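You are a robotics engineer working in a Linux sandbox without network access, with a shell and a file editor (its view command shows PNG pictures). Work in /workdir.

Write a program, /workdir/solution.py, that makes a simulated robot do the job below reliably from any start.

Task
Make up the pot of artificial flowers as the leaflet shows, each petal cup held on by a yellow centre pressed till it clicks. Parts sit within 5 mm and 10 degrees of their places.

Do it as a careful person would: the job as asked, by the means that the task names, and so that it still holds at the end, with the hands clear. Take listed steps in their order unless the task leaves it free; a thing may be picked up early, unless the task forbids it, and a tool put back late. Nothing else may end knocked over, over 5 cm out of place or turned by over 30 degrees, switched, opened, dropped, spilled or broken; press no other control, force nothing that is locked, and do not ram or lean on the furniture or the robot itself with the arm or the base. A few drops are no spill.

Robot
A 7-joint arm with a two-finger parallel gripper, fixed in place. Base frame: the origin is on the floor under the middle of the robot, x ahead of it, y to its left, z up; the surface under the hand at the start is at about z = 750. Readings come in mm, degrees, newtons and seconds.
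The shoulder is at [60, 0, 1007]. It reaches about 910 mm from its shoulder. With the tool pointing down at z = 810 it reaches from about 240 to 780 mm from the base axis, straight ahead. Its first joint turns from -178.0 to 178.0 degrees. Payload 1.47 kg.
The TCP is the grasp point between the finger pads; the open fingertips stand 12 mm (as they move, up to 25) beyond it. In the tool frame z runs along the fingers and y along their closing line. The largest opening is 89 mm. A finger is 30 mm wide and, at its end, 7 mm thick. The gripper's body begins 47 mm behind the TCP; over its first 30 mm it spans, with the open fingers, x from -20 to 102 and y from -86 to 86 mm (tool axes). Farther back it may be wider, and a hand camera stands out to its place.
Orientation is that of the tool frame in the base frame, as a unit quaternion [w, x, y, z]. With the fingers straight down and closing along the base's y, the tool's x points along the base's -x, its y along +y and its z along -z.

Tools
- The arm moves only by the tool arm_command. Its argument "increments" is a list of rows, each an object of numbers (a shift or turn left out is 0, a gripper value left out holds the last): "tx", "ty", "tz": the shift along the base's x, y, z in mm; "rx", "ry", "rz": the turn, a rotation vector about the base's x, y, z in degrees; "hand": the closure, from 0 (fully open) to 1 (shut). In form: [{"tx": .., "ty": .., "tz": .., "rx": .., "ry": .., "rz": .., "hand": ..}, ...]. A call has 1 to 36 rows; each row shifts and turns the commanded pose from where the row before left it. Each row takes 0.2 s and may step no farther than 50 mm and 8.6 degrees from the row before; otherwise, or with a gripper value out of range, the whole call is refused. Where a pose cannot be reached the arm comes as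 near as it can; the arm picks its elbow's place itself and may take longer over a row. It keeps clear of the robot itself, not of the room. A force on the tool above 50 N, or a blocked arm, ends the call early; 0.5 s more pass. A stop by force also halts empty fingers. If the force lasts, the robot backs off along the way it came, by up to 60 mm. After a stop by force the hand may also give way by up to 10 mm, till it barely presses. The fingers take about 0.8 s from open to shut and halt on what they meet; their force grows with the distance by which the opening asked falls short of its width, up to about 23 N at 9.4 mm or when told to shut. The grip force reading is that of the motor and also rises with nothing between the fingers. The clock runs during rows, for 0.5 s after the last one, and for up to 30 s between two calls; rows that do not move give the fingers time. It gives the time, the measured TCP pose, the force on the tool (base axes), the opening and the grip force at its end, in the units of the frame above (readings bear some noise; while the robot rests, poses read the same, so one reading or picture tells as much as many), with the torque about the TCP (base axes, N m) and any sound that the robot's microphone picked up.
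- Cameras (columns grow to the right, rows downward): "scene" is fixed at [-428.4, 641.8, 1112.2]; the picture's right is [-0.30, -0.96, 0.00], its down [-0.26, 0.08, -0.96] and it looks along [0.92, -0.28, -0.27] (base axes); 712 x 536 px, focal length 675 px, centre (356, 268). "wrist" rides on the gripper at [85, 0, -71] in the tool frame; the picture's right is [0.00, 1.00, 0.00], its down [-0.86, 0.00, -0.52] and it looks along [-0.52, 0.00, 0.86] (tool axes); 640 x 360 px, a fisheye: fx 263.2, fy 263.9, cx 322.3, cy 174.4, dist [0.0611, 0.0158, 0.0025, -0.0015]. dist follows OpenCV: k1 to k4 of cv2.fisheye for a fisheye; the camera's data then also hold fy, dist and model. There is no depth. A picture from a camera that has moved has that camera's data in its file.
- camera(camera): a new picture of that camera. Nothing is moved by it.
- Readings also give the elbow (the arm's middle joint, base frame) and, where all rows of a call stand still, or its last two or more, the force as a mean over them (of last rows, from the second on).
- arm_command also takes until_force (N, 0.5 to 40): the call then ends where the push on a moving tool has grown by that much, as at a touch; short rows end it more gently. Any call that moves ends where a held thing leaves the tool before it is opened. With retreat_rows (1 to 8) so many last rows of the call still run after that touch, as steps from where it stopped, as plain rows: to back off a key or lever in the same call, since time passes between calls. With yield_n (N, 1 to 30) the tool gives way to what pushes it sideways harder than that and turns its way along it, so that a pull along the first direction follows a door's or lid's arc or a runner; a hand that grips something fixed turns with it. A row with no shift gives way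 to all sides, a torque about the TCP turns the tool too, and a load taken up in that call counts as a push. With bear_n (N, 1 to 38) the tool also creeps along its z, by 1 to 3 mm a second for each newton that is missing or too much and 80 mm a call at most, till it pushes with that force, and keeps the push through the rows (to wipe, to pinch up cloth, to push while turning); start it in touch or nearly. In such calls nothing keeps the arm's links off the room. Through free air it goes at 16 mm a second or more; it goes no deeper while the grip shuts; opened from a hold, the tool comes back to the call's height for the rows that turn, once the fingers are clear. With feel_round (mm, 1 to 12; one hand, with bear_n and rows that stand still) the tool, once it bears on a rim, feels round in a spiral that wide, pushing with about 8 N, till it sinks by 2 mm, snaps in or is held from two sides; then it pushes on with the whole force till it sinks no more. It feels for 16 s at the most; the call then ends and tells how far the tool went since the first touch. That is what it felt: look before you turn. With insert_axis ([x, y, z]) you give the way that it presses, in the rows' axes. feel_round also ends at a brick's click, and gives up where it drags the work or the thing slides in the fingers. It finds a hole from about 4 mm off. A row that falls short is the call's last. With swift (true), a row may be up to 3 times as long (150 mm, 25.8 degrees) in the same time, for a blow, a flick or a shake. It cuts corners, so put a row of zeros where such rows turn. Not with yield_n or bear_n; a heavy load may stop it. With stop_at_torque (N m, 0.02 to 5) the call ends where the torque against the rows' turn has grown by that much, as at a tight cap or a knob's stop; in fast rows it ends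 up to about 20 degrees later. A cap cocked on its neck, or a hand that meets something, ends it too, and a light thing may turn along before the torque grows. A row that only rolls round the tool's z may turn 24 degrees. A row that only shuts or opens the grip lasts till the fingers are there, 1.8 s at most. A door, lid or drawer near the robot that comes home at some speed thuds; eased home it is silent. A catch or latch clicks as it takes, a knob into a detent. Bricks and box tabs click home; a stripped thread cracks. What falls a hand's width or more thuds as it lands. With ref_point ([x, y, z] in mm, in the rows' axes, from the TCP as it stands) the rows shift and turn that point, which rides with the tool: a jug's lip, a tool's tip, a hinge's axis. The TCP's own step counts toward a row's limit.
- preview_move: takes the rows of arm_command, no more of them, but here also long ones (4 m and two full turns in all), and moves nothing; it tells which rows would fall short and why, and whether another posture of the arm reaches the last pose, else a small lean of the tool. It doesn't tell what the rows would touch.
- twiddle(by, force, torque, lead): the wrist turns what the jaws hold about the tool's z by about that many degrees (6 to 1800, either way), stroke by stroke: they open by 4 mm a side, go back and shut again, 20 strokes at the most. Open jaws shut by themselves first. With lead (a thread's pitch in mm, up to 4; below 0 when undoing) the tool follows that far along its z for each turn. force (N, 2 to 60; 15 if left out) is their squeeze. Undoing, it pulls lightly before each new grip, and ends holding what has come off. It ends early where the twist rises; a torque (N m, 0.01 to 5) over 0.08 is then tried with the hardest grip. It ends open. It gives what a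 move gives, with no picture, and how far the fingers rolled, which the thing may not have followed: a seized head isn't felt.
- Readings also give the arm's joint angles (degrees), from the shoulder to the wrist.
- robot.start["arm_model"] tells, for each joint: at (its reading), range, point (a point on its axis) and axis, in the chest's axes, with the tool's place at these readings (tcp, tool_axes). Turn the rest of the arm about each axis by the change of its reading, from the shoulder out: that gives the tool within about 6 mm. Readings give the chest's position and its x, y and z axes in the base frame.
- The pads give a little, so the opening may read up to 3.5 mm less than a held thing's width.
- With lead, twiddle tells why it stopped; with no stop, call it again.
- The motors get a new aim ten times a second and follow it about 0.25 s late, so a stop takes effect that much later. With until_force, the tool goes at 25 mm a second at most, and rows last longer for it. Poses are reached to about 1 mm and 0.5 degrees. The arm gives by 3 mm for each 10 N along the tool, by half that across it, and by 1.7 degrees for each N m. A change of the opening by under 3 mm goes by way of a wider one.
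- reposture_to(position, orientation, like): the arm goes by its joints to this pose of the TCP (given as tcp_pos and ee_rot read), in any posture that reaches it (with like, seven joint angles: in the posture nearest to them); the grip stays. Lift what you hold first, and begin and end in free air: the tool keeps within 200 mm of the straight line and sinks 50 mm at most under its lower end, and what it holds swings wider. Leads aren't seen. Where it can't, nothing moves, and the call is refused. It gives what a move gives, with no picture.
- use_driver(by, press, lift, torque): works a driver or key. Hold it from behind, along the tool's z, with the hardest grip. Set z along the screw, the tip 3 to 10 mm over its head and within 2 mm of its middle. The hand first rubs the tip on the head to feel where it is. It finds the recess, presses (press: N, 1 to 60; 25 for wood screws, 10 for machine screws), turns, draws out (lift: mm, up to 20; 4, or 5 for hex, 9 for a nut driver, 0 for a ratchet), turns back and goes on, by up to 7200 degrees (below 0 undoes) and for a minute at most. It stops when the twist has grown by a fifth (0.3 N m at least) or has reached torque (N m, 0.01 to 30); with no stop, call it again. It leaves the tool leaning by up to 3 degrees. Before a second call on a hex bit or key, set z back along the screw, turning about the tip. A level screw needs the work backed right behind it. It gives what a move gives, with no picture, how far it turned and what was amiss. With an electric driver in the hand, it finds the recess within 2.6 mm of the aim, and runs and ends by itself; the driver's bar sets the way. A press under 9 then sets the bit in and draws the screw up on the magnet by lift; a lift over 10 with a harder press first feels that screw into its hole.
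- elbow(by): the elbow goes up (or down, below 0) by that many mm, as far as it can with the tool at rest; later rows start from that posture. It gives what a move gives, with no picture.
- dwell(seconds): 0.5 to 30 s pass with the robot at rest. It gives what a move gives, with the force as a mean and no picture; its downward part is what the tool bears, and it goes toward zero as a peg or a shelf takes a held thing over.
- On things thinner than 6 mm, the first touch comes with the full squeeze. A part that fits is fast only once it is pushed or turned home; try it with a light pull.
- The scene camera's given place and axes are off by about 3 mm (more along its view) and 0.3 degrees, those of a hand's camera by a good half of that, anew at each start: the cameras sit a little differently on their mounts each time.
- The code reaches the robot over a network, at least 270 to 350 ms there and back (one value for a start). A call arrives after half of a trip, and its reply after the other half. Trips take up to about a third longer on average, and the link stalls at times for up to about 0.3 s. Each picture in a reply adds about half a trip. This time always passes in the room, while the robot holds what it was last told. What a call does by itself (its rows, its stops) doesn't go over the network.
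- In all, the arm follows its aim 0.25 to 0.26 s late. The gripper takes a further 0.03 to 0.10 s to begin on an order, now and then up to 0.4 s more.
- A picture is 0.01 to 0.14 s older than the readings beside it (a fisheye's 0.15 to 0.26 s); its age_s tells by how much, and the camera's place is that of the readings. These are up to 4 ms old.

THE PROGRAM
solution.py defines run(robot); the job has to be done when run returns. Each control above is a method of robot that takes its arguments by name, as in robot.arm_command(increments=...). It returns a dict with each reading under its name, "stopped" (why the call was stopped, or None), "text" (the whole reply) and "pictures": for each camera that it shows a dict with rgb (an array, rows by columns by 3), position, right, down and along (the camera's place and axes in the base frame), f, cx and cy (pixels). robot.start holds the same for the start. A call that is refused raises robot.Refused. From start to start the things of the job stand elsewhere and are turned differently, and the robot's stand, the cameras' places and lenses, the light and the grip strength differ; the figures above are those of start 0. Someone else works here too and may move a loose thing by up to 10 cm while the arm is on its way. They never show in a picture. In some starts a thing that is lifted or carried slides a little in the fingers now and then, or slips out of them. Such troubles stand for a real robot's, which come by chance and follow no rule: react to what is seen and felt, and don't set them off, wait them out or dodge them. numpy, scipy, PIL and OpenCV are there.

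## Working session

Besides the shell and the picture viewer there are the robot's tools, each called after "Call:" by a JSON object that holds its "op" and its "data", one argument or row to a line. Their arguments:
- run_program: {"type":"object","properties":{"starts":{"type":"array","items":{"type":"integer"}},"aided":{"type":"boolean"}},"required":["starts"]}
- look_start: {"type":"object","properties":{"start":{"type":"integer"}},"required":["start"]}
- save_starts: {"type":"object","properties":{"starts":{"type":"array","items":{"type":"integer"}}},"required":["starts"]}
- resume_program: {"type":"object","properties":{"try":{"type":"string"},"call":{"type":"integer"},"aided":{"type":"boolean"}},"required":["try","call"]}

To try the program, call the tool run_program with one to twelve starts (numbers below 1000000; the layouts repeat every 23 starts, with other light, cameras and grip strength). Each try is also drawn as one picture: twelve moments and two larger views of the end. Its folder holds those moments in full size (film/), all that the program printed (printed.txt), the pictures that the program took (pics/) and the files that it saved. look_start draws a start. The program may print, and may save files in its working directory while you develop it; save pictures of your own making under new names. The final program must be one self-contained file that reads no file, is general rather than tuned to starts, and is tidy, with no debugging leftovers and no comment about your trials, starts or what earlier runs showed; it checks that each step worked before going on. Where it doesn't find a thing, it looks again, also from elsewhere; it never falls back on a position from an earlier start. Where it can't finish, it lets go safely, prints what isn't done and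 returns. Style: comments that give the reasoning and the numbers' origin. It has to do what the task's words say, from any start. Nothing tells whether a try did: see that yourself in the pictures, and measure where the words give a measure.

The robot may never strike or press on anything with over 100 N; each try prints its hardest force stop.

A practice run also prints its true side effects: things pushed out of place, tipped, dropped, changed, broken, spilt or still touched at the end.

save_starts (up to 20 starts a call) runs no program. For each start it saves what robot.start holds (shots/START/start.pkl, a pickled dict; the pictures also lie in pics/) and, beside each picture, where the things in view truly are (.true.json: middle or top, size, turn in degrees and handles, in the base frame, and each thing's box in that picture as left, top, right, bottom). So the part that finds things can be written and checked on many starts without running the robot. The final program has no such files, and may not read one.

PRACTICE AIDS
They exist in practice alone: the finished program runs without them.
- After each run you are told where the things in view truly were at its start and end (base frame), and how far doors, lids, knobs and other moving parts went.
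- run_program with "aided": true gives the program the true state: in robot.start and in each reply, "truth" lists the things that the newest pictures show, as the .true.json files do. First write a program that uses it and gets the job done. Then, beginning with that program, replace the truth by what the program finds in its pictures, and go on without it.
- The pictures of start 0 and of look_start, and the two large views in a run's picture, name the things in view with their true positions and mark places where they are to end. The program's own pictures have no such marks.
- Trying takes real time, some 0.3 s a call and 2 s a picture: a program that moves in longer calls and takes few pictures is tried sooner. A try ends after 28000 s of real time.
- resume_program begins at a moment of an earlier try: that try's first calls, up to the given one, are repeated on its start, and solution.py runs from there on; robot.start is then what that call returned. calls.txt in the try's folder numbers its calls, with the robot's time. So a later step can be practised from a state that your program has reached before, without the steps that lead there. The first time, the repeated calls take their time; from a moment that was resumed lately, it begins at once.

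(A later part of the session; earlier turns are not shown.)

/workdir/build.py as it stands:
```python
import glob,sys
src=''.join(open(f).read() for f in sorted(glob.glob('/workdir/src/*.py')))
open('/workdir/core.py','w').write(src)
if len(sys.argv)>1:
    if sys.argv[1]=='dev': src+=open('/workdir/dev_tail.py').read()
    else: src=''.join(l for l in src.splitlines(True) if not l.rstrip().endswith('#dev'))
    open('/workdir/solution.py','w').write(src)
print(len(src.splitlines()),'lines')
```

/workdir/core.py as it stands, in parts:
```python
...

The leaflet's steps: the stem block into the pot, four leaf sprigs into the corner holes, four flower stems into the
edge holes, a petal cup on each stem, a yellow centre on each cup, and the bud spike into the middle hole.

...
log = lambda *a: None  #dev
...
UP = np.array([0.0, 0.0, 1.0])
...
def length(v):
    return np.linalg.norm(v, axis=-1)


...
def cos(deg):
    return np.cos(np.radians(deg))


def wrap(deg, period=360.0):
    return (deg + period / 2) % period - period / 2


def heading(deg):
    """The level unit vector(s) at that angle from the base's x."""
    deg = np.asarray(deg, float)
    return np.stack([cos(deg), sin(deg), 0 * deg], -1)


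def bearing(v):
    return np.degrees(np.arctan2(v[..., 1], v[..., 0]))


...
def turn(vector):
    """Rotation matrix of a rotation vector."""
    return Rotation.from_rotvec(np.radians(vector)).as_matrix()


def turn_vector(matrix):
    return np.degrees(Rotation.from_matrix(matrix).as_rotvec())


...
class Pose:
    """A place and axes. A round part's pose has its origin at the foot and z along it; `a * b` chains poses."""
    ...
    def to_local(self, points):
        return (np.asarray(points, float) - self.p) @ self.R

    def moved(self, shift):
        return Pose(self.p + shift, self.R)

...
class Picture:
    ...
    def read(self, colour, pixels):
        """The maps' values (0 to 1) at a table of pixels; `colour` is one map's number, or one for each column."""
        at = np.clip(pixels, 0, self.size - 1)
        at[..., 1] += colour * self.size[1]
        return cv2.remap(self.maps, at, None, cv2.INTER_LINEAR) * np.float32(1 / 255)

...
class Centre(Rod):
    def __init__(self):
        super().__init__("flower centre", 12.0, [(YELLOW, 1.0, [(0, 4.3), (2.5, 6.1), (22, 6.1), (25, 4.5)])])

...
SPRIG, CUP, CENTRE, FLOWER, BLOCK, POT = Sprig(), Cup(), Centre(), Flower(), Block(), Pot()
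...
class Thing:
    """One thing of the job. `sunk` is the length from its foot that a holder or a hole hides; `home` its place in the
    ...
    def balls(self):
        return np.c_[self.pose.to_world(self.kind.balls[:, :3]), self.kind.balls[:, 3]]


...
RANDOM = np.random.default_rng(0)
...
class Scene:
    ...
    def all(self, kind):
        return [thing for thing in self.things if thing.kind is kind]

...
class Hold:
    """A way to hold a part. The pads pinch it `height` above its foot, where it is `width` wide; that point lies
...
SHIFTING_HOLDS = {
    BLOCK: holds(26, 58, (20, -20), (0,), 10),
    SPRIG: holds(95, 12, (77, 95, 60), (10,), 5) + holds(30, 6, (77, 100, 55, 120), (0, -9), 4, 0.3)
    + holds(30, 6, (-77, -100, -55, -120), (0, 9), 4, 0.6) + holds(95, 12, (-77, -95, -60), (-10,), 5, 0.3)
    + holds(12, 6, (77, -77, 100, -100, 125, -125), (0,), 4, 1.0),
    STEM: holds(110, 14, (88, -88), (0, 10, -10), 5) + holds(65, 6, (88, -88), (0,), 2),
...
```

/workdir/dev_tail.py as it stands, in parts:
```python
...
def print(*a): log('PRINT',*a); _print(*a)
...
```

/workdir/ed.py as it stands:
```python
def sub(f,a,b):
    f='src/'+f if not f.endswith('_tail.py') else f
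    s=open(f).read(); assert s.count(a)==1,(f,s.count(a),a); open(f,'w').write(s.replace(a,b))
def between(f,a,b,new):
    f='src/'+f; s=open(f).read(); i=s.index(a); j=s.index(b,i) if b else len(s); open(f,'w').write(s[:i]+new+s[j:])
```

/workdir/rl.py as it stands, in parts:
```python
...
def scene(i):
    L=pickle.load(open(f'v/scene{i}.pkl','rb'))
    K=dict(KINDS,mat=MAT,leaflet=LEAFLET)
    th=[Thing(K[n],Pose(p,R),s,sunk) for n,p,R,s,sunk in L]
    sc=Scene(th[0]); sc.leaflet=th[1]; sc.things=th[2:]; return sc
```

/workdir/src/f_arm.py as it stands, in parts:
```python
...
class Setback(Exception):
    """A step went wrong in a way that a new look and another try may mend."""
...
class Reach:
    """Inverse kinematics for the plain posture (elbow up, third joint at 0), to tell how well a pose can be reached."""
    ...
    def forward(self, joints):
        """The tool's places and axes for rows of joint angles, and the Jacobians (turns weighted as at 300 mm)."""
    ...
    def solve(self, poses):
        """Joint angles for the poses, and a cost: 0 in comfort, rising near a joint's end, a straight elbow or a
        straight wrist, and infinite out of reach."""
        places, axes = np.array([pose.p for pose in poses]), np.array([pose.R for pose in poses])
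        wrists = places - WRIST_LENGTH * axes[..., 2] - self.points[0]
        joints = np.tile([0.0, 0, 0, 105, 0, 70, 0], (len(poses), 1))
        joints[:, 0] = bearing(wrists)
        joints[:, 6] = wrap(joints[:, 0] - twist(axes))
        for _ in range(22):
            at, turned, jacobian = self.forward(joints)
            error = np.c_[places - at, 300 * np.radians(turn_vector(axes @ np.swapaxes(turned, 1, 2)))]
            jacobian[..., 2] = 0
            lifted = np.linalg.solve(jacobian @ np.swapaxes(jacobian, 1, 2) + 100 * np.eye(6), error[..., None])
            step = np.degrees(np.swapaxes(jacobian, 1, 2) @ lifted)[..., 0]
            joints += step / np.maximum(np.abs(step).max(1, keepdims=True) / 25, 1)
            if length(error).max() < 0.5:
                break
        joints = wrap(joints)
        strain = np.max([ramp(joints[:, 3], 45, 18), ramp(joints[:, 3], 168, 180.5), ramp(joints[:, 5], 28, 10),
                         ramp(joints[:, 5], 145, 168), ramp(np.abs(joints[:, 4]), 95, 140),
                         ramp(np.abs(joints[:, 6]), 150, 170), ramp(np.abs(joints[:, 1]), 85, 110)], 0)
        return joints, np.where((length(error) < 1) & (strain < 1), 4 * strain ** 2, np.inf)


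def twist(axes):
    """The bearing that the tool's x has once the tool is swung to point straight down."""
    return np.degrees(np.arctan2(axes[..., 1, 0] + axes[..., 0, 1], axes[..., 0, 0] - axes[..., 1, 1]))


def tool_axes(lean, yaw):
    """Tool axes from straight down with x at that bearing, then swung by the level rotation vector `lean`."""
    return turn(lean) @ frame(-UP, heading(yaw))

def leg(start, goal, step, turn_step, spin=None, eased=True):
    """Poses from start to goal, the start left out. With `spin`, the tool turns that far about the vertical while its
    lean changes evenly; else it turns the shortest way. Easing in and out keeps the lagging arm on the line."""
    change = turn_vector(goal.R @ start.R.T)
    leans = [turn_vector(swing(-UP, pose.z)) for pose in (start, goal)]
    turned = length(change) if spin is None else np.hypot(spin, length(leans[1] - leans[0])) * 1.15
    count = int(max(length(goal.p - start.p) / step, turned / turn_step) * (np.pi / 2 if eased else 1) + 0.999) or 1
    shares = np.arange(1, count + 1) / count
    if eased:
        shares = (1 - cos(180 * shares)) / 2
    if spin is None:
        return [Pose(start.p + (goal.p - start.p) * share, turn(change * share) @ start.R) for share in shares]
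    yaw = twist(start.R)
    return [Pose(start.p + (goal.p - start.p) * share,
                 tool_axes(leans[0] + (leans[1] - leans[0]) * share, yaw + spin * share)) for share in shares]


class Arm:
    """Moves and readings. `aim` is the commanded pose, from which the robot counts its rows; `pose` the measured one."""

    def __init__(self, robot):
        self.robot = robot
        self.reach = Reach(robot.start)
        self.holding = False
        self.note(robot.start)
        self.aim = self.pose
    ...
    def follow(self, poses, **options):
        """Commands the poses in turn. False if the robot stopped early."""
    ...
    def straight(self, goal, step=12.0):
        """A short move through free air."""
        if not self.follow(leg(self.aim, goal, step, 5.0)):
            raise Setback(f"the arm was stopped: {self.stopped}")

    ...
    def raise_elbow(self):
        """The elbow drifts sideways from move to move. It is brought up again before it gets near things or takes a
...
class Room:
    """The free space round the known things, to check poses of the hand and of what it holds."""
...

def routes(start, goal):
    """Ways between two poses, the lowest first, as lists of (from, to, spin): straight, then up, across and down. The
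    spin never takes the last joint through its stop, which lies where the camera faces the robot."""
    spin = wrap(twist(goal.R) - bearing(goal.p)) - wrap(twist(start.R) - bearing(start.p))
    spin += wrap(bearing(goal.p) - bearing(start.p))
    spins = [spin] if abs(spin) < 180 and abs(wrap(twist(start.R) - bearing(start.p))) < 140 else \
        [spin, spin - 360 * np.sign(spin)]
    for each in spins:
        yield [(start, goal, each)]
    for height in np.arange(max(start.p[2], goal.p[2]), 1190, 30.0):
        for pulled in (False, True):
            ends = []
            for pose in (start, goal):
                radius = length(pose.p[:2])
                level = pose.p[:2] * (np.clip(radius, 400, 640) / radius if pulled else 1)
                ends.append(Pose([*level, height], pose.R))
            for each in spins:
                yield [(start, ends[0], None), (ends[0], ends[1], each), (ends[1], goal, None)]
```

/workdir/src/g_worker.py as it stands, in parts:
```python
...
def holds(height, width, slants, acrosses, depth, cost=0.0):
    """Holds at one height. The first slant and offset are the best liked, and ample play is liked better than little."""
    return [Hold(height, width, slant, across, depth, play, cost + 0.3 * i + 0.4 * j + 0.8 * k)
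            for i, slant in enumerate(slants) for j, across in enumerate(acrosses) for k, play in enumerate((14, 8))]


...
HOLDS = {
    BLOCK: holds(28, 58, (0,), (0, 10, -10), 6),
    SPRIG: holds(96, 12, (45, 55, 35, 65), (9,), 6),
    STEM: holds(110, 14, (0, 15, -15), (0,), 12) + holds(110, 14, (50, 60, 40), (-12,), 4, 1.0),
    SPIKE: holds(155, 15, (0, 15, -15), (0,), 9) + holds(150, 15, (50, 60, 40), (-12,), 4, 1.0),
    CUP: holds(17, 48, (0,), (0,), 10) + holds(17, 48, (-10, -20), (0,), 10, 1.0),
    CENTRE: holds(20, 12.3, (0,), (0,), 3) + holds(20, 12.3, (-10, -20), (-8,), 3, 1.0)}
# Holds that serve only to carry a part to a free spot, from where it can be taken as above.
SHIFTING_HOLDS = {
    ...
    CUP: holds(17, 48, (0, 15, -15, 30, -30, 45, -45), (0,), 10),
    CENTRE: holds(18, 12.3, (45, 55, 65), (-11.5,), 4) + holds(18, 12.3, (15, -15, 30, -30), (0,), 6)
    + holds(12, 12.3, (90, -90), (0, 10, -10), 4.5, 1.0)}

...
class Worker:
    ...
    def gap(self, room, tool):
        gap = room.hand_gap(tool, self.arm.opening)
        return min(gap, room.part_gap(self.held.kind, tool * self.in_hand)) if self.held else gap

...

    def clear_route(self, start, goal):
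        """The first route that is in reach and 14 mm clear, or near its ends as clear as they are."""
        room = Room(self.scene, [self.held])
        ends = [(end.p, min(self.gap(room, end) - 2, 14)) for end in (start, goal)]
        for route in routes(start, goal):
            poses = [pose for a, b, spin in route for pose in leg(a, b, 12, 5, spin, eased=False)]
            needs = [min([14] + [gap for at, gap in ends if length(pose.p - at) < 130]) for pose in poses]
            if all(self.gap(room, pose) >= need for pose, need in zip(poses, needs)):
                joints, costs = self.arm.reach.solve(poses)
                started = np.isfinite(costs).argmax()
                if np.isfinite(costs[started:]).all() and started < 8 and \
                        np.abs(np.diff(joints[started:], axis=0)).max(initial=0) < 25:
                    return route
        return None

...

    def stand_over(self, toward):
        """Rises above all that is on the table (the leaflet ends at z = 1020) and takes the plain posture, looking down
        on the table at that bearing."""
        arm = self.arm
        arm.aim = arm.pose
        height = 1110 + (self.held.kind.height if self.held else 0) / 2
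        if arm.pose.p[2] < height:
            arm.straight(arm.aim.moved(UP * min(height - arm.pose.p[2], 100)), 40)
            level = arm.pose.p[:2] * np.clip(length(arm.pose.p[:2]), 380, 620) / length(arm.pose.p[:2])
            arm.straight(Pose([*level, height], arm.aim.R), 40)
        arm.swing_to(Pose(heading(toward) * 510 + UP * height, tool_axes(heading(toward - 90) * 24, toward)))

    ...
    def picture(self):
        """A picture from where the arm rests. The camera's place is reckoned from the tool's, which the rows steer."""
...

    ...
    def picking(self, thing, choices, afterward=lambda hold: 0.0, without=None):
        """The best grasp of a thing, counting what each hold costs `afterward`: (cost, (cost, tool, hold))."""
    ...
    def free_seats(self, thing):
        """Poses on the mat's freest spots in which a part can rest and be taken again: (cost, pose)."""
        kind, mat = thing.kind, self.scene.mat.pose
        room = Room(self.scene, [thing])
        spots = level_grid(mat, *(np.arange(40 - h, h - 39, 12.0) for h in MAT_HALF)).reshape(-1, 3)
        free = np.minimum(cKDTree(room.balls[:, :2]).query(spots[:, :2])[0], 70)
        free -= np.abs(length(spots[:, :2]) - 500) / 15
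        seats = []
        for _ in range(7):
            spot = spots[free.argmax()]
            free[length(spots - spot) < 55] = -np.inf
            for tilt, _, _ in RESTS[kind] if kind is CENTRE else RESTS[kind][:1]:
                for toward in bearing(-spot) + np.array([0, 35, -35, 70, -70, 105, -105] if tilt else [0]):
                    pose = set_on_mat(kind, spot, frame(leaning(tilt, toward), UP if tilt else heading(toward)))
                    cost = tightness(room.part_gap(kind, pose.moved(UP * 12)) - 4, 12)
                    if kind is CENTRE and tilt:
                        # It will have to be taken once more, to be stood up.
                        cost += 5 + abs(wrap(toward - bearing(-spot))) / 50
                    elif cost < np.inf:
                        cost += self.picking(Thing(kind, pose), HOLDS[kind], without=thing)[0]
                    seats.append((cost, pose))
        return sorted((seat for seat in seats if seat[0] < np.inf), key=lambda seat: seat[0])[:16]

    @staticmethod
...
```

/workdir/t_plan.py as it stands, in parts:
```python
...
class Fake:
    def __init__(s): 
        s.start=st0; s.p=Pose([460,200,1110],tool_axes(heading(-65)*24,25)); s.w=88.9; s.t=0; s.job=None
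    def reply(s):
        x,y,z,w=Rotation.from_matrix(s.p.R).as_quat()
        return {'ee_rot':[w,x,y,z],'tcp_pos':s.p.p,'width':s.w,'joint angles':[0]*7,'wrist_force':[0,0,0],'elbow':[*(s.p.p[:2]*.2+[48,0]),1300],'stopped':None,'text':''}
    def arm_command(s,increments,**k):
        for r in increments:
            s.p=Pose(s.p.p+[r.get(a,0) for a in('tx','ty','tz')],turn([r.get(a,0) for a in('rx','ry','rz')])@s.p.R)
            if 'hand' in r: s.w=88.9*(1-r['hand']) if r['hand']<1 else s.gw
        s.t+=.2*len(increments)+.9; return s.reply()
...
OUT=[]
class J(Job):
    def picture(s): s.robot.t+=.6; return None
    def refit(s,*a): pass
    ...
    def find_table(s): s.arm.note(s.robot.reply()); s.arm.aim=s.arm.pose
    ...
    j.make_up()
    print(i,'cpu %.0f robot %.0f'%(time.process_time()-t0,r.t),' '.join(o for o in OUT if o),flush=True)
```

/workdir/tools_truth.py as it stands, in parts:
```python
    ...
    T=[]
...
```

```bash
cd /workdir && cat ed.py rl.py && python - <<'E'
from ed import *
between('f_arm.py','def leg(start','class Arm:','''def shares(rows, eased):
    """How much of a way is done after each row. Easing in and out keeps the lagging arm on the way."""
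    count = int(rows * (np.pi / 2 if eased else 1) + 0.999) or 1
    even = np.arange(1, count + 1) / count
    return (1 - cos(180 * even)) / 2 if eased else even


def leg(start, goal, step, turn_step, eased=True):
    """Poses on the straight way from start to goal, the start left out."""
    change = turn_vector(goal.R @ start.R.T)
    return [Pose(start.p + (goal.p - start.p) * share, turn(change * share) @ start.R)
            for share in shares(max(length(goal.p - start.p) / step, length(change) / turn_step), eased)]


''')
sub('f_arm.py','''4 * strain ** 2, np.inf)
''','''4 * strain ** 2, np.inf)

    def sweep(self, start, end, step, turn_step, eased=True):
        """Poses on the way between two sets of joint angles, the start left out. Joints that turn evenly stay within
        their ranges, so all of the way is in reach."""
        places, axes, _ = self.forward(np.linspace(start, end, 11))
        turned = length(turn_vector(axes[1:] @ np.swapaxes(axes[:-1], 1, 2)))
        rows = 10 * max(length(np.diff(places, axis=0)).max() / step, turned.max() / turn_step)
        return list(map(Pose, *self.forward(start + (end - start) * shares(rows, eased)[:, None])[:2]))
''')
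s=open('src/f_arm.py').read(); s=s[:s.index('\n\ndef routes(')]; open('src/f_arm.py','w').write(s)
between('g_worker.py','    def clear_route(','    def stand_over(','''    def clear_route(self, goal, ample):
        """Sets of joint angles that lead to the goal, with an `ample` gap to all things, or near the ends nearly as
        much as they have. Ways grow from both ends until they meet: first straight up, then by random steps."""
        arm, room, ends = self.arm, Room(self.scene, [self.held]), (self.arm.aim, goal)
        gaps = [self.gap(room, end) - 2 for end in ends]

        def clear(start, end):
            return all(self.gap(room, pose) >= min([ample] + [gap for at, gap in zip(ends, gaps)
                                                              if length(pose.p - at.p) < 130])
                       for pose in arm.reach.sweep(start, end, 12, 5, eased=False)[::-1])

        joints = arm.reach.solve(ends)[0]
        joints[0, 6] = arm.joints[6] + wrap(joints[0, 6] - arm.joints[6])
        if length(arm.reach.forward(joints[:1])[0][0] - arm.aim.p) > 3:
            return None
        if clear(*joints):
            return list(joints)
        ways = [[([each], end)] for each, end in zip(joints, ends)]
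        for number in range(200):
            grown, others = ways[number % 2], ways[1 - number % 2]
            if number < 20:
                way, pose = grown[0]
                pose = pose.moved(UP * (max(end.p[2] for end in ends) + 30 * (number // 2) - pose.p[2]))
            else:
                way, pose = grown[RANDOM.integers(len(grown))]
                pose = pose.moved(RANDOM.normal(0, 45, 3) + UP * 40 - heading(bearing(pose.p)) * 15)
            (via,), (strain,) = arm.reach.solve([pose])
            if strain < np.inf and len(way) < 4 and clear(way[-1], via):
                grown.append((way + [via], pose))
                for other, _ in others[:-4:-1]:
                    if clear(via, other[-1]):
                        return (way + [via] + other[::-1])[::-1 if number % 2 else 1]
        return None

    def travel(self, goal):
        """Goes to a pose by a clear route; where the arm falls short, once more from its plain posture."""
        arm = self.arm
        arm.raise_elbow()
        for _ in range(2):
            route = self.clear_route(goal, 14) or self.clear_route(goal, 6)
            if route:
                poses = [pose for start, end in zip(route, route[1:]) if np.abs(end - start).max() > 0.2
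                         for pose in arm.reach.sweep(start, end, 45, 8.0)]
                if not arm.follow(poses + [goal]):
                    raise Setback(f"the arm was stopped: {arm.stopped}")
                if length(arm.pose.p - goal.p) > 2.5:
                    arm.aim = arm.pose
                    if length(arm.pose.p - goal.p) < 15:
                        arm.straight(goal)
                if length(arm.pose.p - goal.p) < 4 and length(turn_vector(arm.pose.R @ goal.R.T)) < 2:
                    return
            log("travel: reposture", bool(route), goal.p, arm.pose.p, arm.joints)  #dev
            self.stand_over(bearing(goal.p))
        raise Setback("there is no clear way there")

''')
E
python build.py
python - <<'E'
import re
s=open('/workdir/t_plan.py').read()
s=s.replace("'joint angles':[0]*7","'joint angles':s.J")
s=s.replace("s.w=88.9; s.t=0;","s.w=88.9; s.t=0; s.J=[0]*7; s.reach=Reach(st0);")
s=s.replace("        x,y,z,w=Rotation.from_matrix(s.p.R).as_quat()\n","        x,y,z,w=Rotation.from_matrix(s.p.R).as_quat(); s.J=s.reach.solve([s.p])[0][0]\n")
s=s.replace("        for r in increments:\n","        for r in increments:\n            assert length(np.array([r.get(a,0) for a in('tx','ty','tz')]))<50 and length(np.array([r.get(a,0) for a in('rx','ry','rz')]))<8.6, r\n")
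s=s.replace("    def picture(s):","    def clear_route(s,g,a):\n        r=super().clear_route(g,a)\n        if a<14 or (r and len(r)>4): OUT.append('R%d/%d'%(a,len(r or [])))\n        return r\n    def picture(s):")
open('/workdir/t_plan.py','w').write(s)
E
(python t_plan.py 2 10 11 8 > v/ra.txt 2>&1 &); python t_plan.py 6 17 13 18 22 > v/rb.txt 2>&1; sleep 10; cat v/ra.txt v/rb.txt
```

```text
def sub(f,a,b):
    f='src/'+f if not f.endswith('_tail.py') else f
    s=open(f).read(); assert s.count(a)==1,(f,s.count(a),a); open(f,'w').write(s.replace(a,b))
def between(f,a,b,new):
    f='src/'+f; s=open(f).read(); i=s.index(a); j=s.index(b,i) if b else len(s); open(f,'w').write(s[:i]+new+s[j:])
from tl import *
KINDS={k.name:k for k in (POT,BLOCK,HOLDER,SPRIG,STEM,SPIKE,CUP,CENTRE)}
def load(run):
    out=[]
    with open(f'runs/{run}/shots.pkl','rb') as f:
        while True:
            try: out.append(pickle.load(f))
            except EOFError: return out
def P(d):
    d=dict(d); d['rgb']=cv2.imdecode(d['png'],1)
    return Picture(d,Pose(d['tcp'],d['R']),d['w'],d['white'],Pose(*d['mount']) if length(d['mount'][0])>20 else Pose([85,0,-71.5],turn([-24.42,-24.42,87.6]))*Pose([-.44,-1.86,-.66],turn([-.27,.25,.17])))
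def T(d):
    out=[]
    for n,p,R,sunk,home in d['things']:
        t=Thing(KINDS[n],Pose(p,R),sunk=sunk); t.home=home; out.append(t)
    return out
def scene(i):
    L=pickle.load(open(f'v/scene{i}.pkl','rb'))
    K=dict(KINDS,mat=MAT,leaflet=LEAFLET)
    th=[Thing(K[n],Pose(p,R),s,sunk) for n,p,R,s,sunk in L]
    sc=Scene(th[0]); sc.leaflet=th[1]; sc.things=th[2:]; return sc
1920 lines
2 cpu 22 robot 695 |blo 0.1 |spr 1.4 R14/5 R14/5 |spr 2.8 (96, 65, 9) |spr 4.2 (96, 65, 9) |spr inf SHIFT10.0/16 (30, 77, 0) ->t78 1.1 |ste 1.6 |ste 1.2 |ste 1.2 |ste 1.2 |cup 0.9 |cup 0.7 |cup 2.8 (17, -10, 0) |cup !!petal cup: none 0.9 |cen 0.7 |cen 0.7 |spi 0.0 |cup !!petal cup: none
10 cpu 23 robot 810 |blo 0.2 |spr 1.2 |spr 1.0 |spr 0.9 |spr inf SHIFT2.6/16 (30, 77, -9) ->t78 1.2 |ste 1.4 (110, 15, 0) |ste 1.5 (110, 15, 0) |ste 1.5 (110, 15, 0) |ste 1.9 (110, 15, 0) |cup 3.5 (17, -20, 0) |cup 3.0 (17, -10, 0) R14/5 |cup 0.7 |cup inf SHIFT1.5/7 (17, 15, 0) ->t0 0.7 |cen 4.0 (20, -20, -8) |cen 3.5 (20, -20, -8) |cen 0.7 |cen 0.7 |spi 0.0 R14/5
11 cpu 47 robot 764 |blo 0.2 |spr 1.1 |spr 1.0 |spr 3.1 (96, 65, 9) |spr inf SHIFTinf/16 !!be grasped where it is inf SHIFTinf/16 |spr inf SHIFTinf/16 |spr inf SHIFTinf/16 !!be grasped where it is inf SHIFTinf/16 |spr inf SHIFTinf/16 |spr 1.2 (110, 15, 0) |ste 1.2 |ste 1.2 |ste 1.2 |cup 2.8 (17, -10, 0) |cup 1.0 |cup 1.5 |cup 3.7 (17, -20, 0) R14/5 |cen 3.1 (20, -10, -8) |cen 0.7 |cen 0.7 |cen 3.0 (20, -10, -8) |spi 0.1 |spr inf SHIFT7.2/16 (12, 77, 0) ->t78 4.4 (96, 35, 9) R14/5
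8 cpu 115 robot 3016 |blo 0.1 |spr 3.2 (96, 55, 9) |spr 3.9 |spr inf SHIFT2.8/16 (30, 77, -9) ->t78 1.1 |spr inf SHIFTinf/16 !!be grasped where it is inf SHIFTinf/16 |spr inf SHIFTinf/16 |spr inf SHIFTinf/16 !!be grasped where it is inf SHIFTinf/16 |spr inf SHIFTinf/16 |spr 1.4 (110, 15, 0) |ste 1.2 |ste 1.2 |ste 1.5 (110, 15, 0) |cup 0.9 |cup 0.7 |cup 0.8 |cup 2.5 (17, -10, 0) R14/5 |cen 1.4 |cen 0.7 |cen 0.7 |cen inf SHIFT9.0/16 (12, 90, 10) ->t90 inf SHIFT9.0/16 (12, 90, 0) ->t90 inf SHIFT9.0/16 (12, 90, 0) ->t90 inf SHIFT9.0/16 (12, 90, 0) ->t90 !!be grasped where it is inf SHIFT9.0/16 (12, 90, 0) ->t90 inf SHIFT9.0/16 (12, 90, 0) ->t90 inf SHIFT9.0/16 (12, 90, 0) ->t90 inf SHIFT9.0/16 (12, 90, 0) ->t90 !!be grasped where it is inf SHIFT9.0/16 (12, 90, 0) ->t90 inf SHIFT9.0/16 (12, 90, 0) ->t90 inf SHIFT9.0/16 (12, 90, 0) ->t90 inf SHIFT9.0/16 (12, 90, 0) ->t90 !!be grasped where it is inf SHIFT9.0/16 (12, 90, 0) ->t90 inf SHIFT9.0/16 (12, 90, 0) ->t90 inf SHIFT9.0/16 (12, 90, 0) ->t90 inf SHIFT9.0/16 (12, 90, 0) ->t90 !!be grasped where it is inf SHIFT9.0/16 (12, 90, 0) ->t90 inf SHIFT9.0/16 (12, 90, 0) ->t90 inf SHIFT9.0/16 (12, 90, 0) ->t90 inf SHIFT9.0/16 (12, 90, 0) ->t90 !!be grasped where it is inf SHIFT9.0/16 (12, 90, 0) ->t90 inf SHIFT9.0/16 (12, 90, 0) ->t90 inf SHIFT9.0/16 (12, 90, 0) ->t90 inf SHIFT9.0/16 (12, 90, 0) ->t90 !!be grasped where it is 0.1 |spr inf SHIFTinf/16 |spr inf SHIFTinf/16 !!be grasped where it is inf SHIFTinf/16 |spr inf SHIFTinf/16 |spr inf SHIFTinf/16 !!be grasped where it is inf SHIFTinf/16 |spr inf SHIFT9.0/16 (12, 90, 0) ->t90 inf SHIFT9.0/16 (12, 90, 0) ->t90 inf SHIFT9.0/16 (12, 90, 0) ->t90 inf SHIFT9.0/16 (12, 90, 0) ->t90 !!be grasped where it is inf SHIFT9.0/16 (12, 90, 0) ->t90 inf SHIFT9.0/16 (12, 90, 0) ->t90 inf SHIFT9.0/16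 (12, 90, 0) ->t90 inf SHIFT9.0/16 (12, 90, 0) ->t90 !!be grasped where it is inf SHIFT9.0/16 (12, 90, 0) ->t90 inf SHIFT9.0/16 (12, 90, 0) ->t90 inf SHIFT9.0/16 (12, 90, 0) ->t90 inf SHIFT9.0/16 (12, 90, 0) ->t90 !!be grasped where it is inf SHIFT9.0/16 (12, 90, 0) ->t90 inf SHIFT9.0/16 (12, 90, 0) ->t90 inf SHIFT9.0/16 (12, 90, 0) ->t90 inf SHIFT9.0/16 (12, 90, 0) ->t90 !!be grasped where it is inf SHIFT9.0/16 (12, 90, 0) ->t90 inf SHIFT9.0/16 (12, 90, 0) ->t90 inf SHIFT9.0/16 (12, 90, 0) ->t90 inf SHIFT9.0/16 (12, 90, 0) ->t90 !!be grasped where it is inf SHIFT9.0/16 (12, 90, 0) ->t90 inf SHIFT9.0/16 (12, 90, 0) ->t90 inf SHIFT9.0/16 (12, 90, 0) ->t90 inf SHIFT9.0/16 (12, 90, 0) ->t90 !!be grasped where it is
6 cpu 55 robot 2996 |blo 0.3 |spr 1.0 |spr 1.7 |spr 2.8 (96, 55, 9) |spr inf SHIFT2.0/16 (30, -77, 0) ->t78 1.2 |ste 1.6 |ste 1.2 |ste 1.1 |ste 1.2 |cup 2.6 |cup 0.7 |cup 2.8 (17, -10, 0) |cup 3.7 (17, -10, 0) |cen 3.3 (20, -10, -8) |cen 0.7 |cen 0.7 |cen inf SHIFT8.6/16 (12, 90, 10) ->t90 inf SHIFT9.0/16 (12, 90, 0) ->t90 inf SHIFT9.0/16 (12, 90, 0) ->t90 inf SHIFT9.0/16 (12, 90, 0) ->t90 !!be grasped where it is inf SHIFT9.0/16 (12, 90, 0) ->t90 inf SHIFT9.0/16 (12, 90, 0) ->t90 inf SHIFT9.0/16 (12, 90, 0) ->t90 inf SHIFT9.0/16 (12, 90, 0) ->t90 !!be grasped where it is inf SHIFT9.0/16 (12, 90, 0) ->t90 inf SHIFT9.0/16 (12, 90, 0) ->t90 inf SHIFT9.0/16 (12, 90, 0) ->t90 inf SHIFT9.0/16 (12, 90, 0) ->t90 !!be grasped where it is inf SHIFT9.0/16 (12, 90, 0) ->t90 inf SHIFT9.0/16 (12, 90, 0) ->t90 inf SHIFT9.0/16 (12, 90, 0) ->t90 inf SHIFT9.0/16 (12, 90, 0) ->t90 !!be grasped where it is inf SHIFT9.0/16 (12, 90, 0) ->t90 inf SHIFT9.0/16 (12, 90, 0) ->t90 inf SHIFT9.0/16 (12, 90, 0) ->t90 inf SHIFT9.0/16 (12, 90, 0) ->t90 !!be grasped where it is inf SHIFT9.0/16 (12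, 90, 0) ->t90 inf SHIFT9.0/16 (12, 90, 0) ->t90 inf SHIFT9.0/16 (12, 90, 0) ->t90 inf SHIFT9.0/16 (12, 90, 0) ->t90 !!be grasped where it is 0.0 |cen inf SHIFT9.0/16 (12, 90, 0) ->t90 inf SHIFT9.0/16 (12, 90, 0) ->t90 inf SHIFT9.0/16 (12, 90, 0) ->t90 inf SHIFT9.0/16 (12, 90, 0) ->t90 !!be grasped where it is inf SHIFT9.0/16 (12, 90, 0) ->t90 inf SHIFT9.0/16 (12, 90, 0) ->t90 inf SHIFT9.0/16 (12, 90, 0) ->t90 inf SHIFT9.0/16 (12, 90, 0) ->t90 !!be grasped where it is inf SHIFT9.0/16 (12, 90, 0) ->t90 inf SHIFT9.0/16 (12, 90, 0) ->t90 inf SHIFT9.0/16 (12, 90, 0) ->t90 inf SHIFT9.0/16 (12, 90, 0) ->t90 !!be grasped where it is inf SHIFT9.0/16 (12, 90, 0) ->t90 inf SHIFT9.0/16 (12, 90, 0) ->t90 inf SHIFT9.0/16 (12, 90, 0) ->t90 inf SHIFT9.0/16 (12, 90, 0) ->t90 !!be grasped where it is inf SHIFT9.0/16 (12, 90, 0) ->t90 inf SHIFT9.0/16 (12, 90, 0) ->t90 inf SHIFT9.0/16 (12, 90, 0) ->t90 inf SHIFT9.0/16 (12, 90, 0) ->t90 !!be grasped where it is inf SHIFT9.0/16 (12, 90, 0) ->t90 inf SHIFT9.0/16 (12, 90, 0) ->t90 inf SHIFT9.0/16 (12, 90, 0) ->t90 inf SHIFT9.0/16 (12, 90, 0) ->t90 !!be grasped where it is
17 cpu 24 robot 812 |blo 0.2 |spr 2.2 |spr 2.3 (96, 65, 9) |spr 2.5 (96, 55, 9) |spr inf SHIFT4.1/16 (30, 77, 0) R14/6 ->t78 1.2 |ste 1.2 |ste 1.2 R14/6 |ste 1.2 |ste 1.2 |cup 2.8 (17, -10, 0) |cup 3.0 (17, -10, 0) |cup 0.7 |cup 0.8 |cen 3.0 (20, -10, -8) |cen 3.3 (20, -10, -8) |cen 0.7 |cen inf SHIFT8.7/16 (18, 45, -11.5) ->t0 0.7 |spi 0.0
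13 cpu 27 robot 800 |blo 0.0 |spr 2.4 (96, 55, 9) |spr 2.6 (96, 65, 9) |spr inf SHIFT1.7/16 (30, -77, 0) ->t78 1.2 |spr inf SHIFT4.5/16 (30, -100, 0) ->t78 1.2 |ste 2.9 (110, 15, 0) R14/5 |ste 1.5 (110, 15, 0) |ste 1.6 (110, 15, 0) |ste 1.9 (110, 15, 0) |cup 4.1 (17, -20, 0) |cup 0.7 |cup R14/5 0.8 |cup 3.5 (17, -10, 0) |cen 4.0 (20, -20, -8) |cen 0.7 |cen 0.7 |cen 0.7 |spi 0.1
18 cpu 55 robot 2943 |blo 0.1 |spr 1.2 |spr 1.9 |spr 6.1 (96, 65, 9) |spr 6.4 (96, 65, 9) |ste 3.1 (110, 15, 0) |ste 1.5 (110, 15, 0) |ste 1.5 (110, 15, 0) |ste 1.9 (110, 15, 0) |cup 4.2 (17, -20, 0) |cup 0.7 |cup R14/5 0.7 |cup 0.8 |cen 4.0 (20, -20, -8) |cen 0.7 |cen 0.7 |cen inf SHIFT10.6/16 (12, 90, 10) ->t90 inf SHIFT9.0/16 (12, 90, 0) ->t90 inf SHIFT9.0/16 (12, 90, 0) ->t90 inf SHIFT9.0/16 (12, 90, 0) ->t90 !!be grasped where it is inf SHIFT9.0/16 (12, 90, 0) ->t90 inf SHIFT9.0/16 (12, 90, 0) ->t90 inf SHIFT9.0/16 (12, 90, 0) ->t90 inf SHIFT9.0/16 (12, 90, 0) ->t90 !!be grasped where it is inf SHIFT9.0/16 (12, 90, 0) ->t90 inf SHIFT9.0/16 (12, 90, 0) ->t90 inf SHIFT9.0/16 (12, 90, 0) ->t90 inf SHIFT9.0/16 (12, 90, 0) ->t90 !!be grasped where it is inf SHIFT9.0/16 (12, 90, 0) ->t90 inf SHIFT9.0/16 (12, 90, 0) ->t90 inf SHIFT9.0/16 (12, 90, 0) ->t90 inf SHIFT9.0/16 (12, 90, 0) ->t90 !!be grasped where it is inf SHIFT9.0/16 (12, 90, 0) ->t90 inf SHIFT9.0/16 (12, 90, 0) ->t90 inf SHIFT9.0/16 (12, 90, 0) ->t90 inf SHIFT9.0/16 (12, 90, 0) ->t90 !!be grasped where it is inf SHIFT9.0/16 (12, 90, 0) ->t90 inf SHIFT9.0/16 (12, 90, 0) ->t90 inf SHIFT9.0/16 (12, 90, 0) ->t90 inf SHIFT9.0/16 (12, 90, 0) ->t90 !!be grasped where it is 0.0 |cen inf SHIFT9.0/16 (12, 90, 0) ->t90 inf SHIFT9.0/16 (12, 90, 0) ->t90 inf SHIFT9.0/16 (12, 90, 0) ->t90 inf SHIFT9.0/16 (12, 90, 0) ->t90 !!be grasped where it is inf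 SHIFT9.0/16 (12, 90, 0) ->t90 inf SHIFT9.0/16 (12, 90, 0) ->t90 inf SHIFT9.0/16 (12, 90, 0) ->t90 inf SHIFT9.0/16 (12, 90, 0) ->t90 !!be grasped where it is inf SHIFT9.0/16 (12, 90, 0) ->t90 inf SHIFT9.0/16 (12, 90, 0) ->t90 inf SHIFT9.0/16 (12, 90, 0) ->t90 inf SHIFT9.0/16 (12, 90, 0) ->t90 !!be grasped where it is inf SHIFT9.0/16 (12, 90, 0) ->t90 inf SHIFT9.0/16 (12, 90, 0) ->t90 inf SHIFT9.0/16 (12, 90, 0) ->t90 inf SHIFT9.0/16 (12, 90, 0) ->t90 !!be grasped where it is inf SHIFT9.0/16 (12, 90, 0) ->t90 inf SHIFT9.0/16 (12, 90, 0) ->t90 inf SHIFT9.0/16 (12, 90, 0) ->t90 inf SHIFT9.0/16 (12, 90, 0) ->t90 !!be grasped where it is inf SHIFT9.0/16 (12, 90, 0) ->t90 inf SHIFT9.0/16 (12, 90, 0) ->t90 inf SHIFT9.0/16 (12, 90, 0) ->t90 inf SHIFT9.0/16 (12, 90, 0) ->t90 !!be grasped where it is
22 cpu 76 robot 3101 |blo 0.0 |spr 3.7 (96, 65, 9) |spr inf SHIFT2.3/16 (30, 77, 0) ->t78 1.1 |spr 3.9 (96, 65, 9) |spr inf SHIFT2.8/16 (30, 77, 0) ->t78 1.1 |ste 1.2 |ste 1.2 |ste 1.2 |ste 1.6 |cup 0.7 |cup 0.9 |cup 0.7 |cup inf SHIFT3.2/7 (17, 15, 0) ->t0 0.9 |cen 0.7 |cen 0.7 |cen 0.9 |cen inf SHIFT10.5/16 (12, 90, 10) ->t90 inf SHIFT9.0/16 (12, 90, 0) ->t90 inf SHIFT9.0/16 (12, 90, 0) ->t90 inf SHIFT9.0/16 (12, 90, 0) ->t90 !!be grasped where it is inf SHIFT9.0/16 (12, 90, 0) ->t90 inf SHIFT9.0/16 (12, 90, 0) ->t90 inf SHIFT9.0/16 (12, 90, 0) ->t90 inf SHIFT9.0/16 (12, 90, 0) ->t90 !!be grasped where it is inf SHIFT9.0/16 (12, 90, 0) ->t90 inf SHIFT9.0/16 (12, 90, 0) ->t90 inf SHIFT9.0/16 (12, 90, 0) ->t90 inf SHIFT9.0/16 (12, 90, 0) ->t90 !!be grasped where it is inf SHIFT9.0/16 (12, 90, 0) ->t90 inf SHIFT9.0/16 (12, 90, 0) ->t90 inf SHIFT9.0/16 (12, 90, 0) ->t90 inf SHIFT9.0/16 (12, 90, 0) ->t90 !!be grasped where it is inf SHIFT9.0/16 (12, 90, 0) ->t90 inf SHIFT9.0/16 (12, 90,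 0) ->t90 inf SHIFT9.0/16 (12, 90, 0) ->t90 inf SHIFT9.0/16 (12, 90, 0) ->t90 !!be grasped where it is inf SHIFT9.0/16 (12, 90, 0) ->t90 inf SHIFT9.0/16 (12, 90, 0) ->t90 inf SHIFT9.0/16 (12, 90, 0) ->t90 inf SHIFT9.0/16 (12, 90, 0) ->t90 !!be grasped where it is 0.1 |cen inf SHIFT9.0/16 (12, 90, 0) ->t90 inf SHIFT9.0/16 (12, 90, 0) ->t90 inf SHIFT9.0/16 (12, 90, 0) ->t90 inf SHIFT9.0/16 (12, 90, 0) ->t90 !!be grasped where it is inf SHIFT9.0/16 (12, 90, 0) ->t90 inf SHIFT9.0/16 (12, 90, 0) ->t90 inf SHIFT9.0/16 (12, 90, 0) ->t90 inf SHIFT9.0/16 (12, 90, 0) ->t90 !!be grasped where it is inf SHIFT9.0/16 (12, 90, 0) ->t90 inf SHIFT9.0/16 (12, 90, 0) ->t90 inf SHIFT9.0/16 (12, 90, 0) ->t90 inf SHIFT9.0/16 (12, 90, 0) ->t90 !!be grasped where it is inf SHIFT9.0/16 (12, 90, 0) ->t90 inf SHIFT9.0/16 (12, 90, 0) ->t90 inf SHIFT9.0/16 (12, 90, 0) ->t90 inf SHIFT9.0/16 (12, 90, 0) ->t90 !!be grasped where it is inf SHIFT9.0/16 (12, 90, 0) ->t90 inf SHIFT9.0/16 (12, 90, 0) ->t90 inf SHIFT9.0/16 (12, 90, 0) ->t90 inf SHIFT9.0/16 (12, 90, 0) ->t90 !!be grasped where it is inf SHIFT9.0/16 (12, 90, 0) ->t90 inf SHIFT9.0/16 (12, 90, 0) ->t90 inf SHIFT9.0/16 (12, 90, 0) ->t90 inf SHIFT9.0/16 (12, 90, 0) ->t90 !!be grasped where it is
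```

```bash
cd /workdir && python - <<'E'
from ed import *
sub('g_worker.py','''# Holds that serve only''','''# A lying centre is pinched with a corner of the pads and tipped up; past 40 degrees the camera would meet the mat.
UPENDING_HOLDS = holds(20, 12.3, (35, 28, 40), (-11.5,), 4)
# Holds that serve only''')
sub('g_worker.py','''    CENTRE: holds(18, 12.3, (45, 55, 65), (-11.5,), 4) + holds(18, 12.3, (15, -15, 30, -30), (0,), 6)
''','''    CENTRE: UPENDING_HOLDS + holds(18, 12.3, (15, -15, 30, -30), (0,), 6)
''')
between('g_worker.py','''                    if kind is CENTRE and tilt:''','''                    seats.append''','''                    if cost < np.inf:
                        # A centre that is laid down has to be taken once more, to be stood up.
                        again, extra = (UPENDING_HOLDS, 8) if kind is CENTRE and tilt else (HOLDS[kind], 0)
                        cost += extra + self.picking(Thing(kind, pose), again, without=thing)[0]
''')
s=open('t_plan.py').read()
s=s.replace("' '.join(o for o in OUT if o)","' '.join(o for o in OUT if o)[:520]")
open('t_plan.py','w').write(s)
E
python build.py; (python t_plan.py 6 17 > v/ra.txt 2>&1 &); python t_plan.py 18 22 > v/rb.txt 2>&1; sleep 10; cat v/ra.txt v/rb.txt | cut -c1-30,250-
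```

```text
1921 lines
6 cpu 24 robot 882 |blo 0.3 |s |cen inf SHIFT14.9/16 (12, 90, 10) ->t90 R14/6 inf SHIFT4.9/16 (20, 28, -11.5) R14/5 R14/5 ->t0 0.7 |spi 0.1
17 cpu 24 robot 809 |blo 0.2 |20, -10, -8) |cen 3.3 (20, -10, -8) |cen 0.7 |cen inf SHIFT3.9/16 (20, 28, -11.5) ->t0 0.7 |spi 0.1
18 cpu 23 robot 816 |blo 0.1 ||cen 0.7 |cen 0.7 |cen inf SHIFT16.7/16 (12, 90, 10) R14/6 ->t90 inf SHIFT4.4/16 (20, 28, -11.5) R14/5 R14/6 ->t0 0.7 |spi 0.0
22 cpu 31 robot 874 |blo 0.0 |0) ->t0 0.9 |cen 0.7 |cen 0.7 |cen 0.9 |cen inf SHIFT7.2/16 (20, 35, -11.5) ->t0 1.0 |spi 0.1
```

```bash
cd /workdir && cat tl.py | head -40; python - <<'E'
from rl import *
ims=[]
for i in (8,11,9,1):
    sc=scene(i); im=np.full((400,700,3),255,np.uint8)
    col={'leaf sprig':(0,140,0),'holder':(60,120,180),'flower stem':(255,0,0),'bud spike':(200,0,200),'petal cup':(150,150,150),'flower centre':(0,200,230),'pot':(0,0,0),'stem block':(0,80,0)}
    for t in sc.things:
        b=t.balls(); l=sc.mat.pose.to_local(b[:,:3])
        for p,r in zip(l,b[:,3]): cv2.circle(im,(int(350-p[1]),int(200-p[0])),max(int(r),1),col[t.kind.name],1)
    cv2.rectangle(im,(29,34),(671,366),(0,0,0),1)
    cv2.putText(im,str(i),(5,20),0,.7,(0,0,255),2); ims.append(im)
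    print(i,[(np.round(t.middle).tolist(),round(t.tilt),round(t.score,2)) for t in sc.all(SPRIG)])
cv2.imwrite('v/a.png',np.vstack([np.hstack(ims[:2]),np.hstack(ims[2:])]))
E
```

```text
from core import *
import core,pickle,time
from tools_truth import truth
from lib0 import save,plane,onz,facing
def shots(i): return pickle.load(open(f'runs/{"015" if i<12 else "016"}_start{i}/shots.pkl','rb'))
def given(P): return Pose(P['tcp'],P['R']).inverse()*Pose(P['position'],np.array([P['right'],P['down'],P['along']]).T)
def pic(P,white=(1,1,.92),mount=None): return Picture(P,Pose(P['tcp'],P['R']),P.get('w',88.8),white,given(P)*(mount or Pose([0,0,0])))
def draw(p,things,scale=2,box=None,slack=0.):
    im=cv2.resize(np.clip((p.rgb/255.)**.75*255,0,255).astype(np.uint8),None,fx=scale,fy=scale,interpolation=cv2.INTER_CUBIC)
    for t in things:
        eye=p.camera.p; pose=Pose(t.pose.p,frame(t.pose.z,eye-t.pose.p)) if t.kind.round else t.pose
        e=t.edges(pose.to_local(eye),.3); X=pose.to_world((e.inner+e.outer)/2)
        for (u,v),s in zip((p.project(X)+.5)*scale-.5,p.shows(X)):
            if abs(u)<9999 and abs(v)<9999: cv2.circle(im,(int(round(u)),int(round(v))),1,(255,0,255) if s else (0,128,255),-1)
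    if box is not None:
        u,v=(p.project(np.array(box[0],float))*scale).astype(int); h=box[1]*scale
        im=np.pad(im,((3*h,3*h),(3*h,3*h),(0,0)))[np.clip(v,-h,im.shape[0]+h)+2*h:,np.clip(u,-h,im.shape[1]+h)+2*h:][:2*h,:2*h]
    return np.ascontiguousarray(im)
def sheet(ims,n,name='v/a.png'):
    h=max(i.shape[0] for i in ims); w=max(i.shape[1] for i in ims)
    ims=[np.pad(i,((0,h-i.shape[0]+2),(0,w-i.shape[1]+2),(0,0))) for i in ims]
    while len(ims)%n: ims.append(ims[0]*0)
    save(name,np.vstack([np.hstack(ims[k:k+n]) for k in range(0,len(ims),n)]))
def label(im,t): cv2.putText(im,str(t),(3,14),0,.5,(255,255,0),1); return im
8 [([28.0, 536.0, 775.0], 74, np.float64(0.92)), ([102.0, 562.0, 776.0], 75, np.float64(0.92)), ([393.0, 578.0, 769.0], 81, np.float64(0.92)), ([209.0, 587.0, 776.0], 75, np.float64(0.9))]
11 [([271.0, 497.0, 778.0], 74, np.float64(0.94)), ([240.0, 461.0, 776.0], 76, np.float64(0.89)), ([228.0, 311.0, 776.0], 75, np.float64(0.82)), ([126.0, 601.0, 767.0], 72, np.float64(0.67))]
9 [([288.0, 540.0, 781.0], 72, np.float64(0.77)), ([266.0, 296.0, 785.0], 61, np.float64(0.71)), ([315.0, 508.0, 778.0], 76, np.float64(0.69)), ([113.0, 441.0, 792.0], 101, np.float64(0.67))]
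1 [([402.0, 341.0, 771.0], 82, np.float64(0.84)), ([534.0, 178.0, 798.0], 57, np.float64(0.84)), ([246.0, 199.0, 772.0], 80, np.float64(0.82)), ([300.0, 102.0, 776.0], 67, np.float64(0.76))]
```

View /workdir/v/a.png

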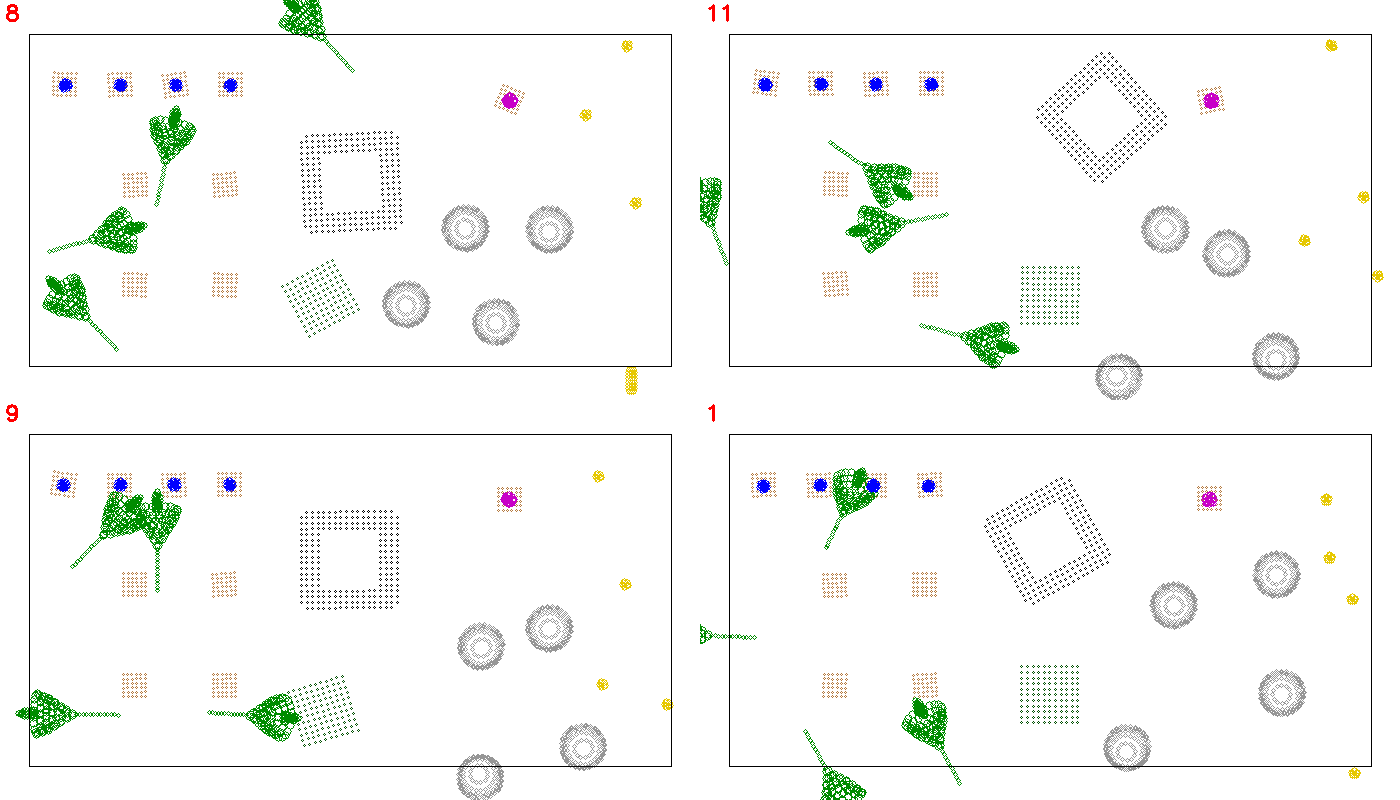

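```bash
cd /workdir && cat > t_brute.py <<'E'
from t_plan import *
for i in map(int,sys.argv[1:]):
    r=Fake(); j=J(r); j.scene=sc=scene(i); j.find_table()
    sc.things=[t for t in sc.things if t.kind is not BLOCK]
    sp=sc.all(SPRIG)
    for t in sp:
        others=[o for o in sp if o is not t]; keep=sc.things
        sc.things=[x for x in keep if x not in others]
        c0=j.picking(t,SHIFTING_HOLDS[SPRIG])[0]
        if c0>4:
            res=[]
            for h,w,ac in [(8,6,(0,-10,10)),(18,6,(0,-10,10)),(26,6,(0,-10,10)),(36,6,(-11,11)),(96,12,(-10,10))]:
                for a in ac:
                    for sl in (45,60,77,95,110,130):
                        for sg in (1,-1):
                            if h==96 and a*sg<0 or h==36 and a*sg>0: continue
                            c,o=j.picking(t,[Hold(h,w,sl*sg,a,4,8,0)])
                            if c<np.inf: res.append((round(float(c),1),h,sl*sg,a,int(np.degrees(np.arcsin(abs(o[1].R[2,1]))))))
            print(i,np.round(t.middle),'%.1f'%c0,sorted(res)[:7],len(res),flush=True)
        sc.things=keep
E
(python t_brute.py 8 9 1 2 4 5 > v/ra.txt 2>&1 &); python t_brute.py 11 15 20 21 13 17 > v/rb.txt 2>&1; sleep 10; cat v/ra.txt v/rb.txt
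```

```text
8 [209. 587. 776.] inf [(2.8, 96, -130, -10, 0)] 1
9 [315. 508. 778.] inf [] 0
1 [300. 102. 776.] 5.2 [(1.2, 36, -60, 11, 0), (1.8, 36, -45, 11, 0), (4.1, 36, 60, -11, 9), (5.2, 26, -60, 10, 0), (6.1, 96, -110, -10, 44), (6.4, 36, 45, -11, 9), (6.5, 96, 110, 10, 44)] 11
2 [426.  70. 773.] 9.1 [(2.1, 26, -77, -10, 0), (2.2, 26, 77, 10, 0)] 2
11 [271. 497. 778.] inf [(4.0, 8, -60, 10, 0), (5.5, 18, -60, 10, 0), (5.7, 18, 77, -10, 9), (7.0, 18, -77, 10, 9), (7.3, 8, 45, -10, 0), (7.4, 8, -45, 10, 0), (7.6, 96, 110, 10, 47)] 8
15 [472. 100. 778.] 7.0 [(2.9, 96, -110, -10, 19), (3.5, 96, 110, 10, 19), (6.5, 96, -130, -10, 28), (6.6, 96, 95, 10, 19)] 4
20 [171. 668. 771.] 7.0 [(4.1, 36, -77, 11, 9), (5.3, 26, 95, 10, 0), (5.4, 36, -60, 11, 9), (5.9, 36, 77, -11, 9), (8.0, 96, -95, -10, 56), (8.1, 96, 95, 10, 56)] 6
20 [ 70. 591. 772.] 5.6 [(4.2, 36, -60, 11, 0), (4.3, 36, 60, -11, 0), (4.5, 96, -95, -10, 9), (4.6, 96, 95, 10, 9), (5.8, 36, 77, -11, 9), (6.0, 36, -77, 11, 9), (6.0, 36, -45, 11, 0)] 10
```

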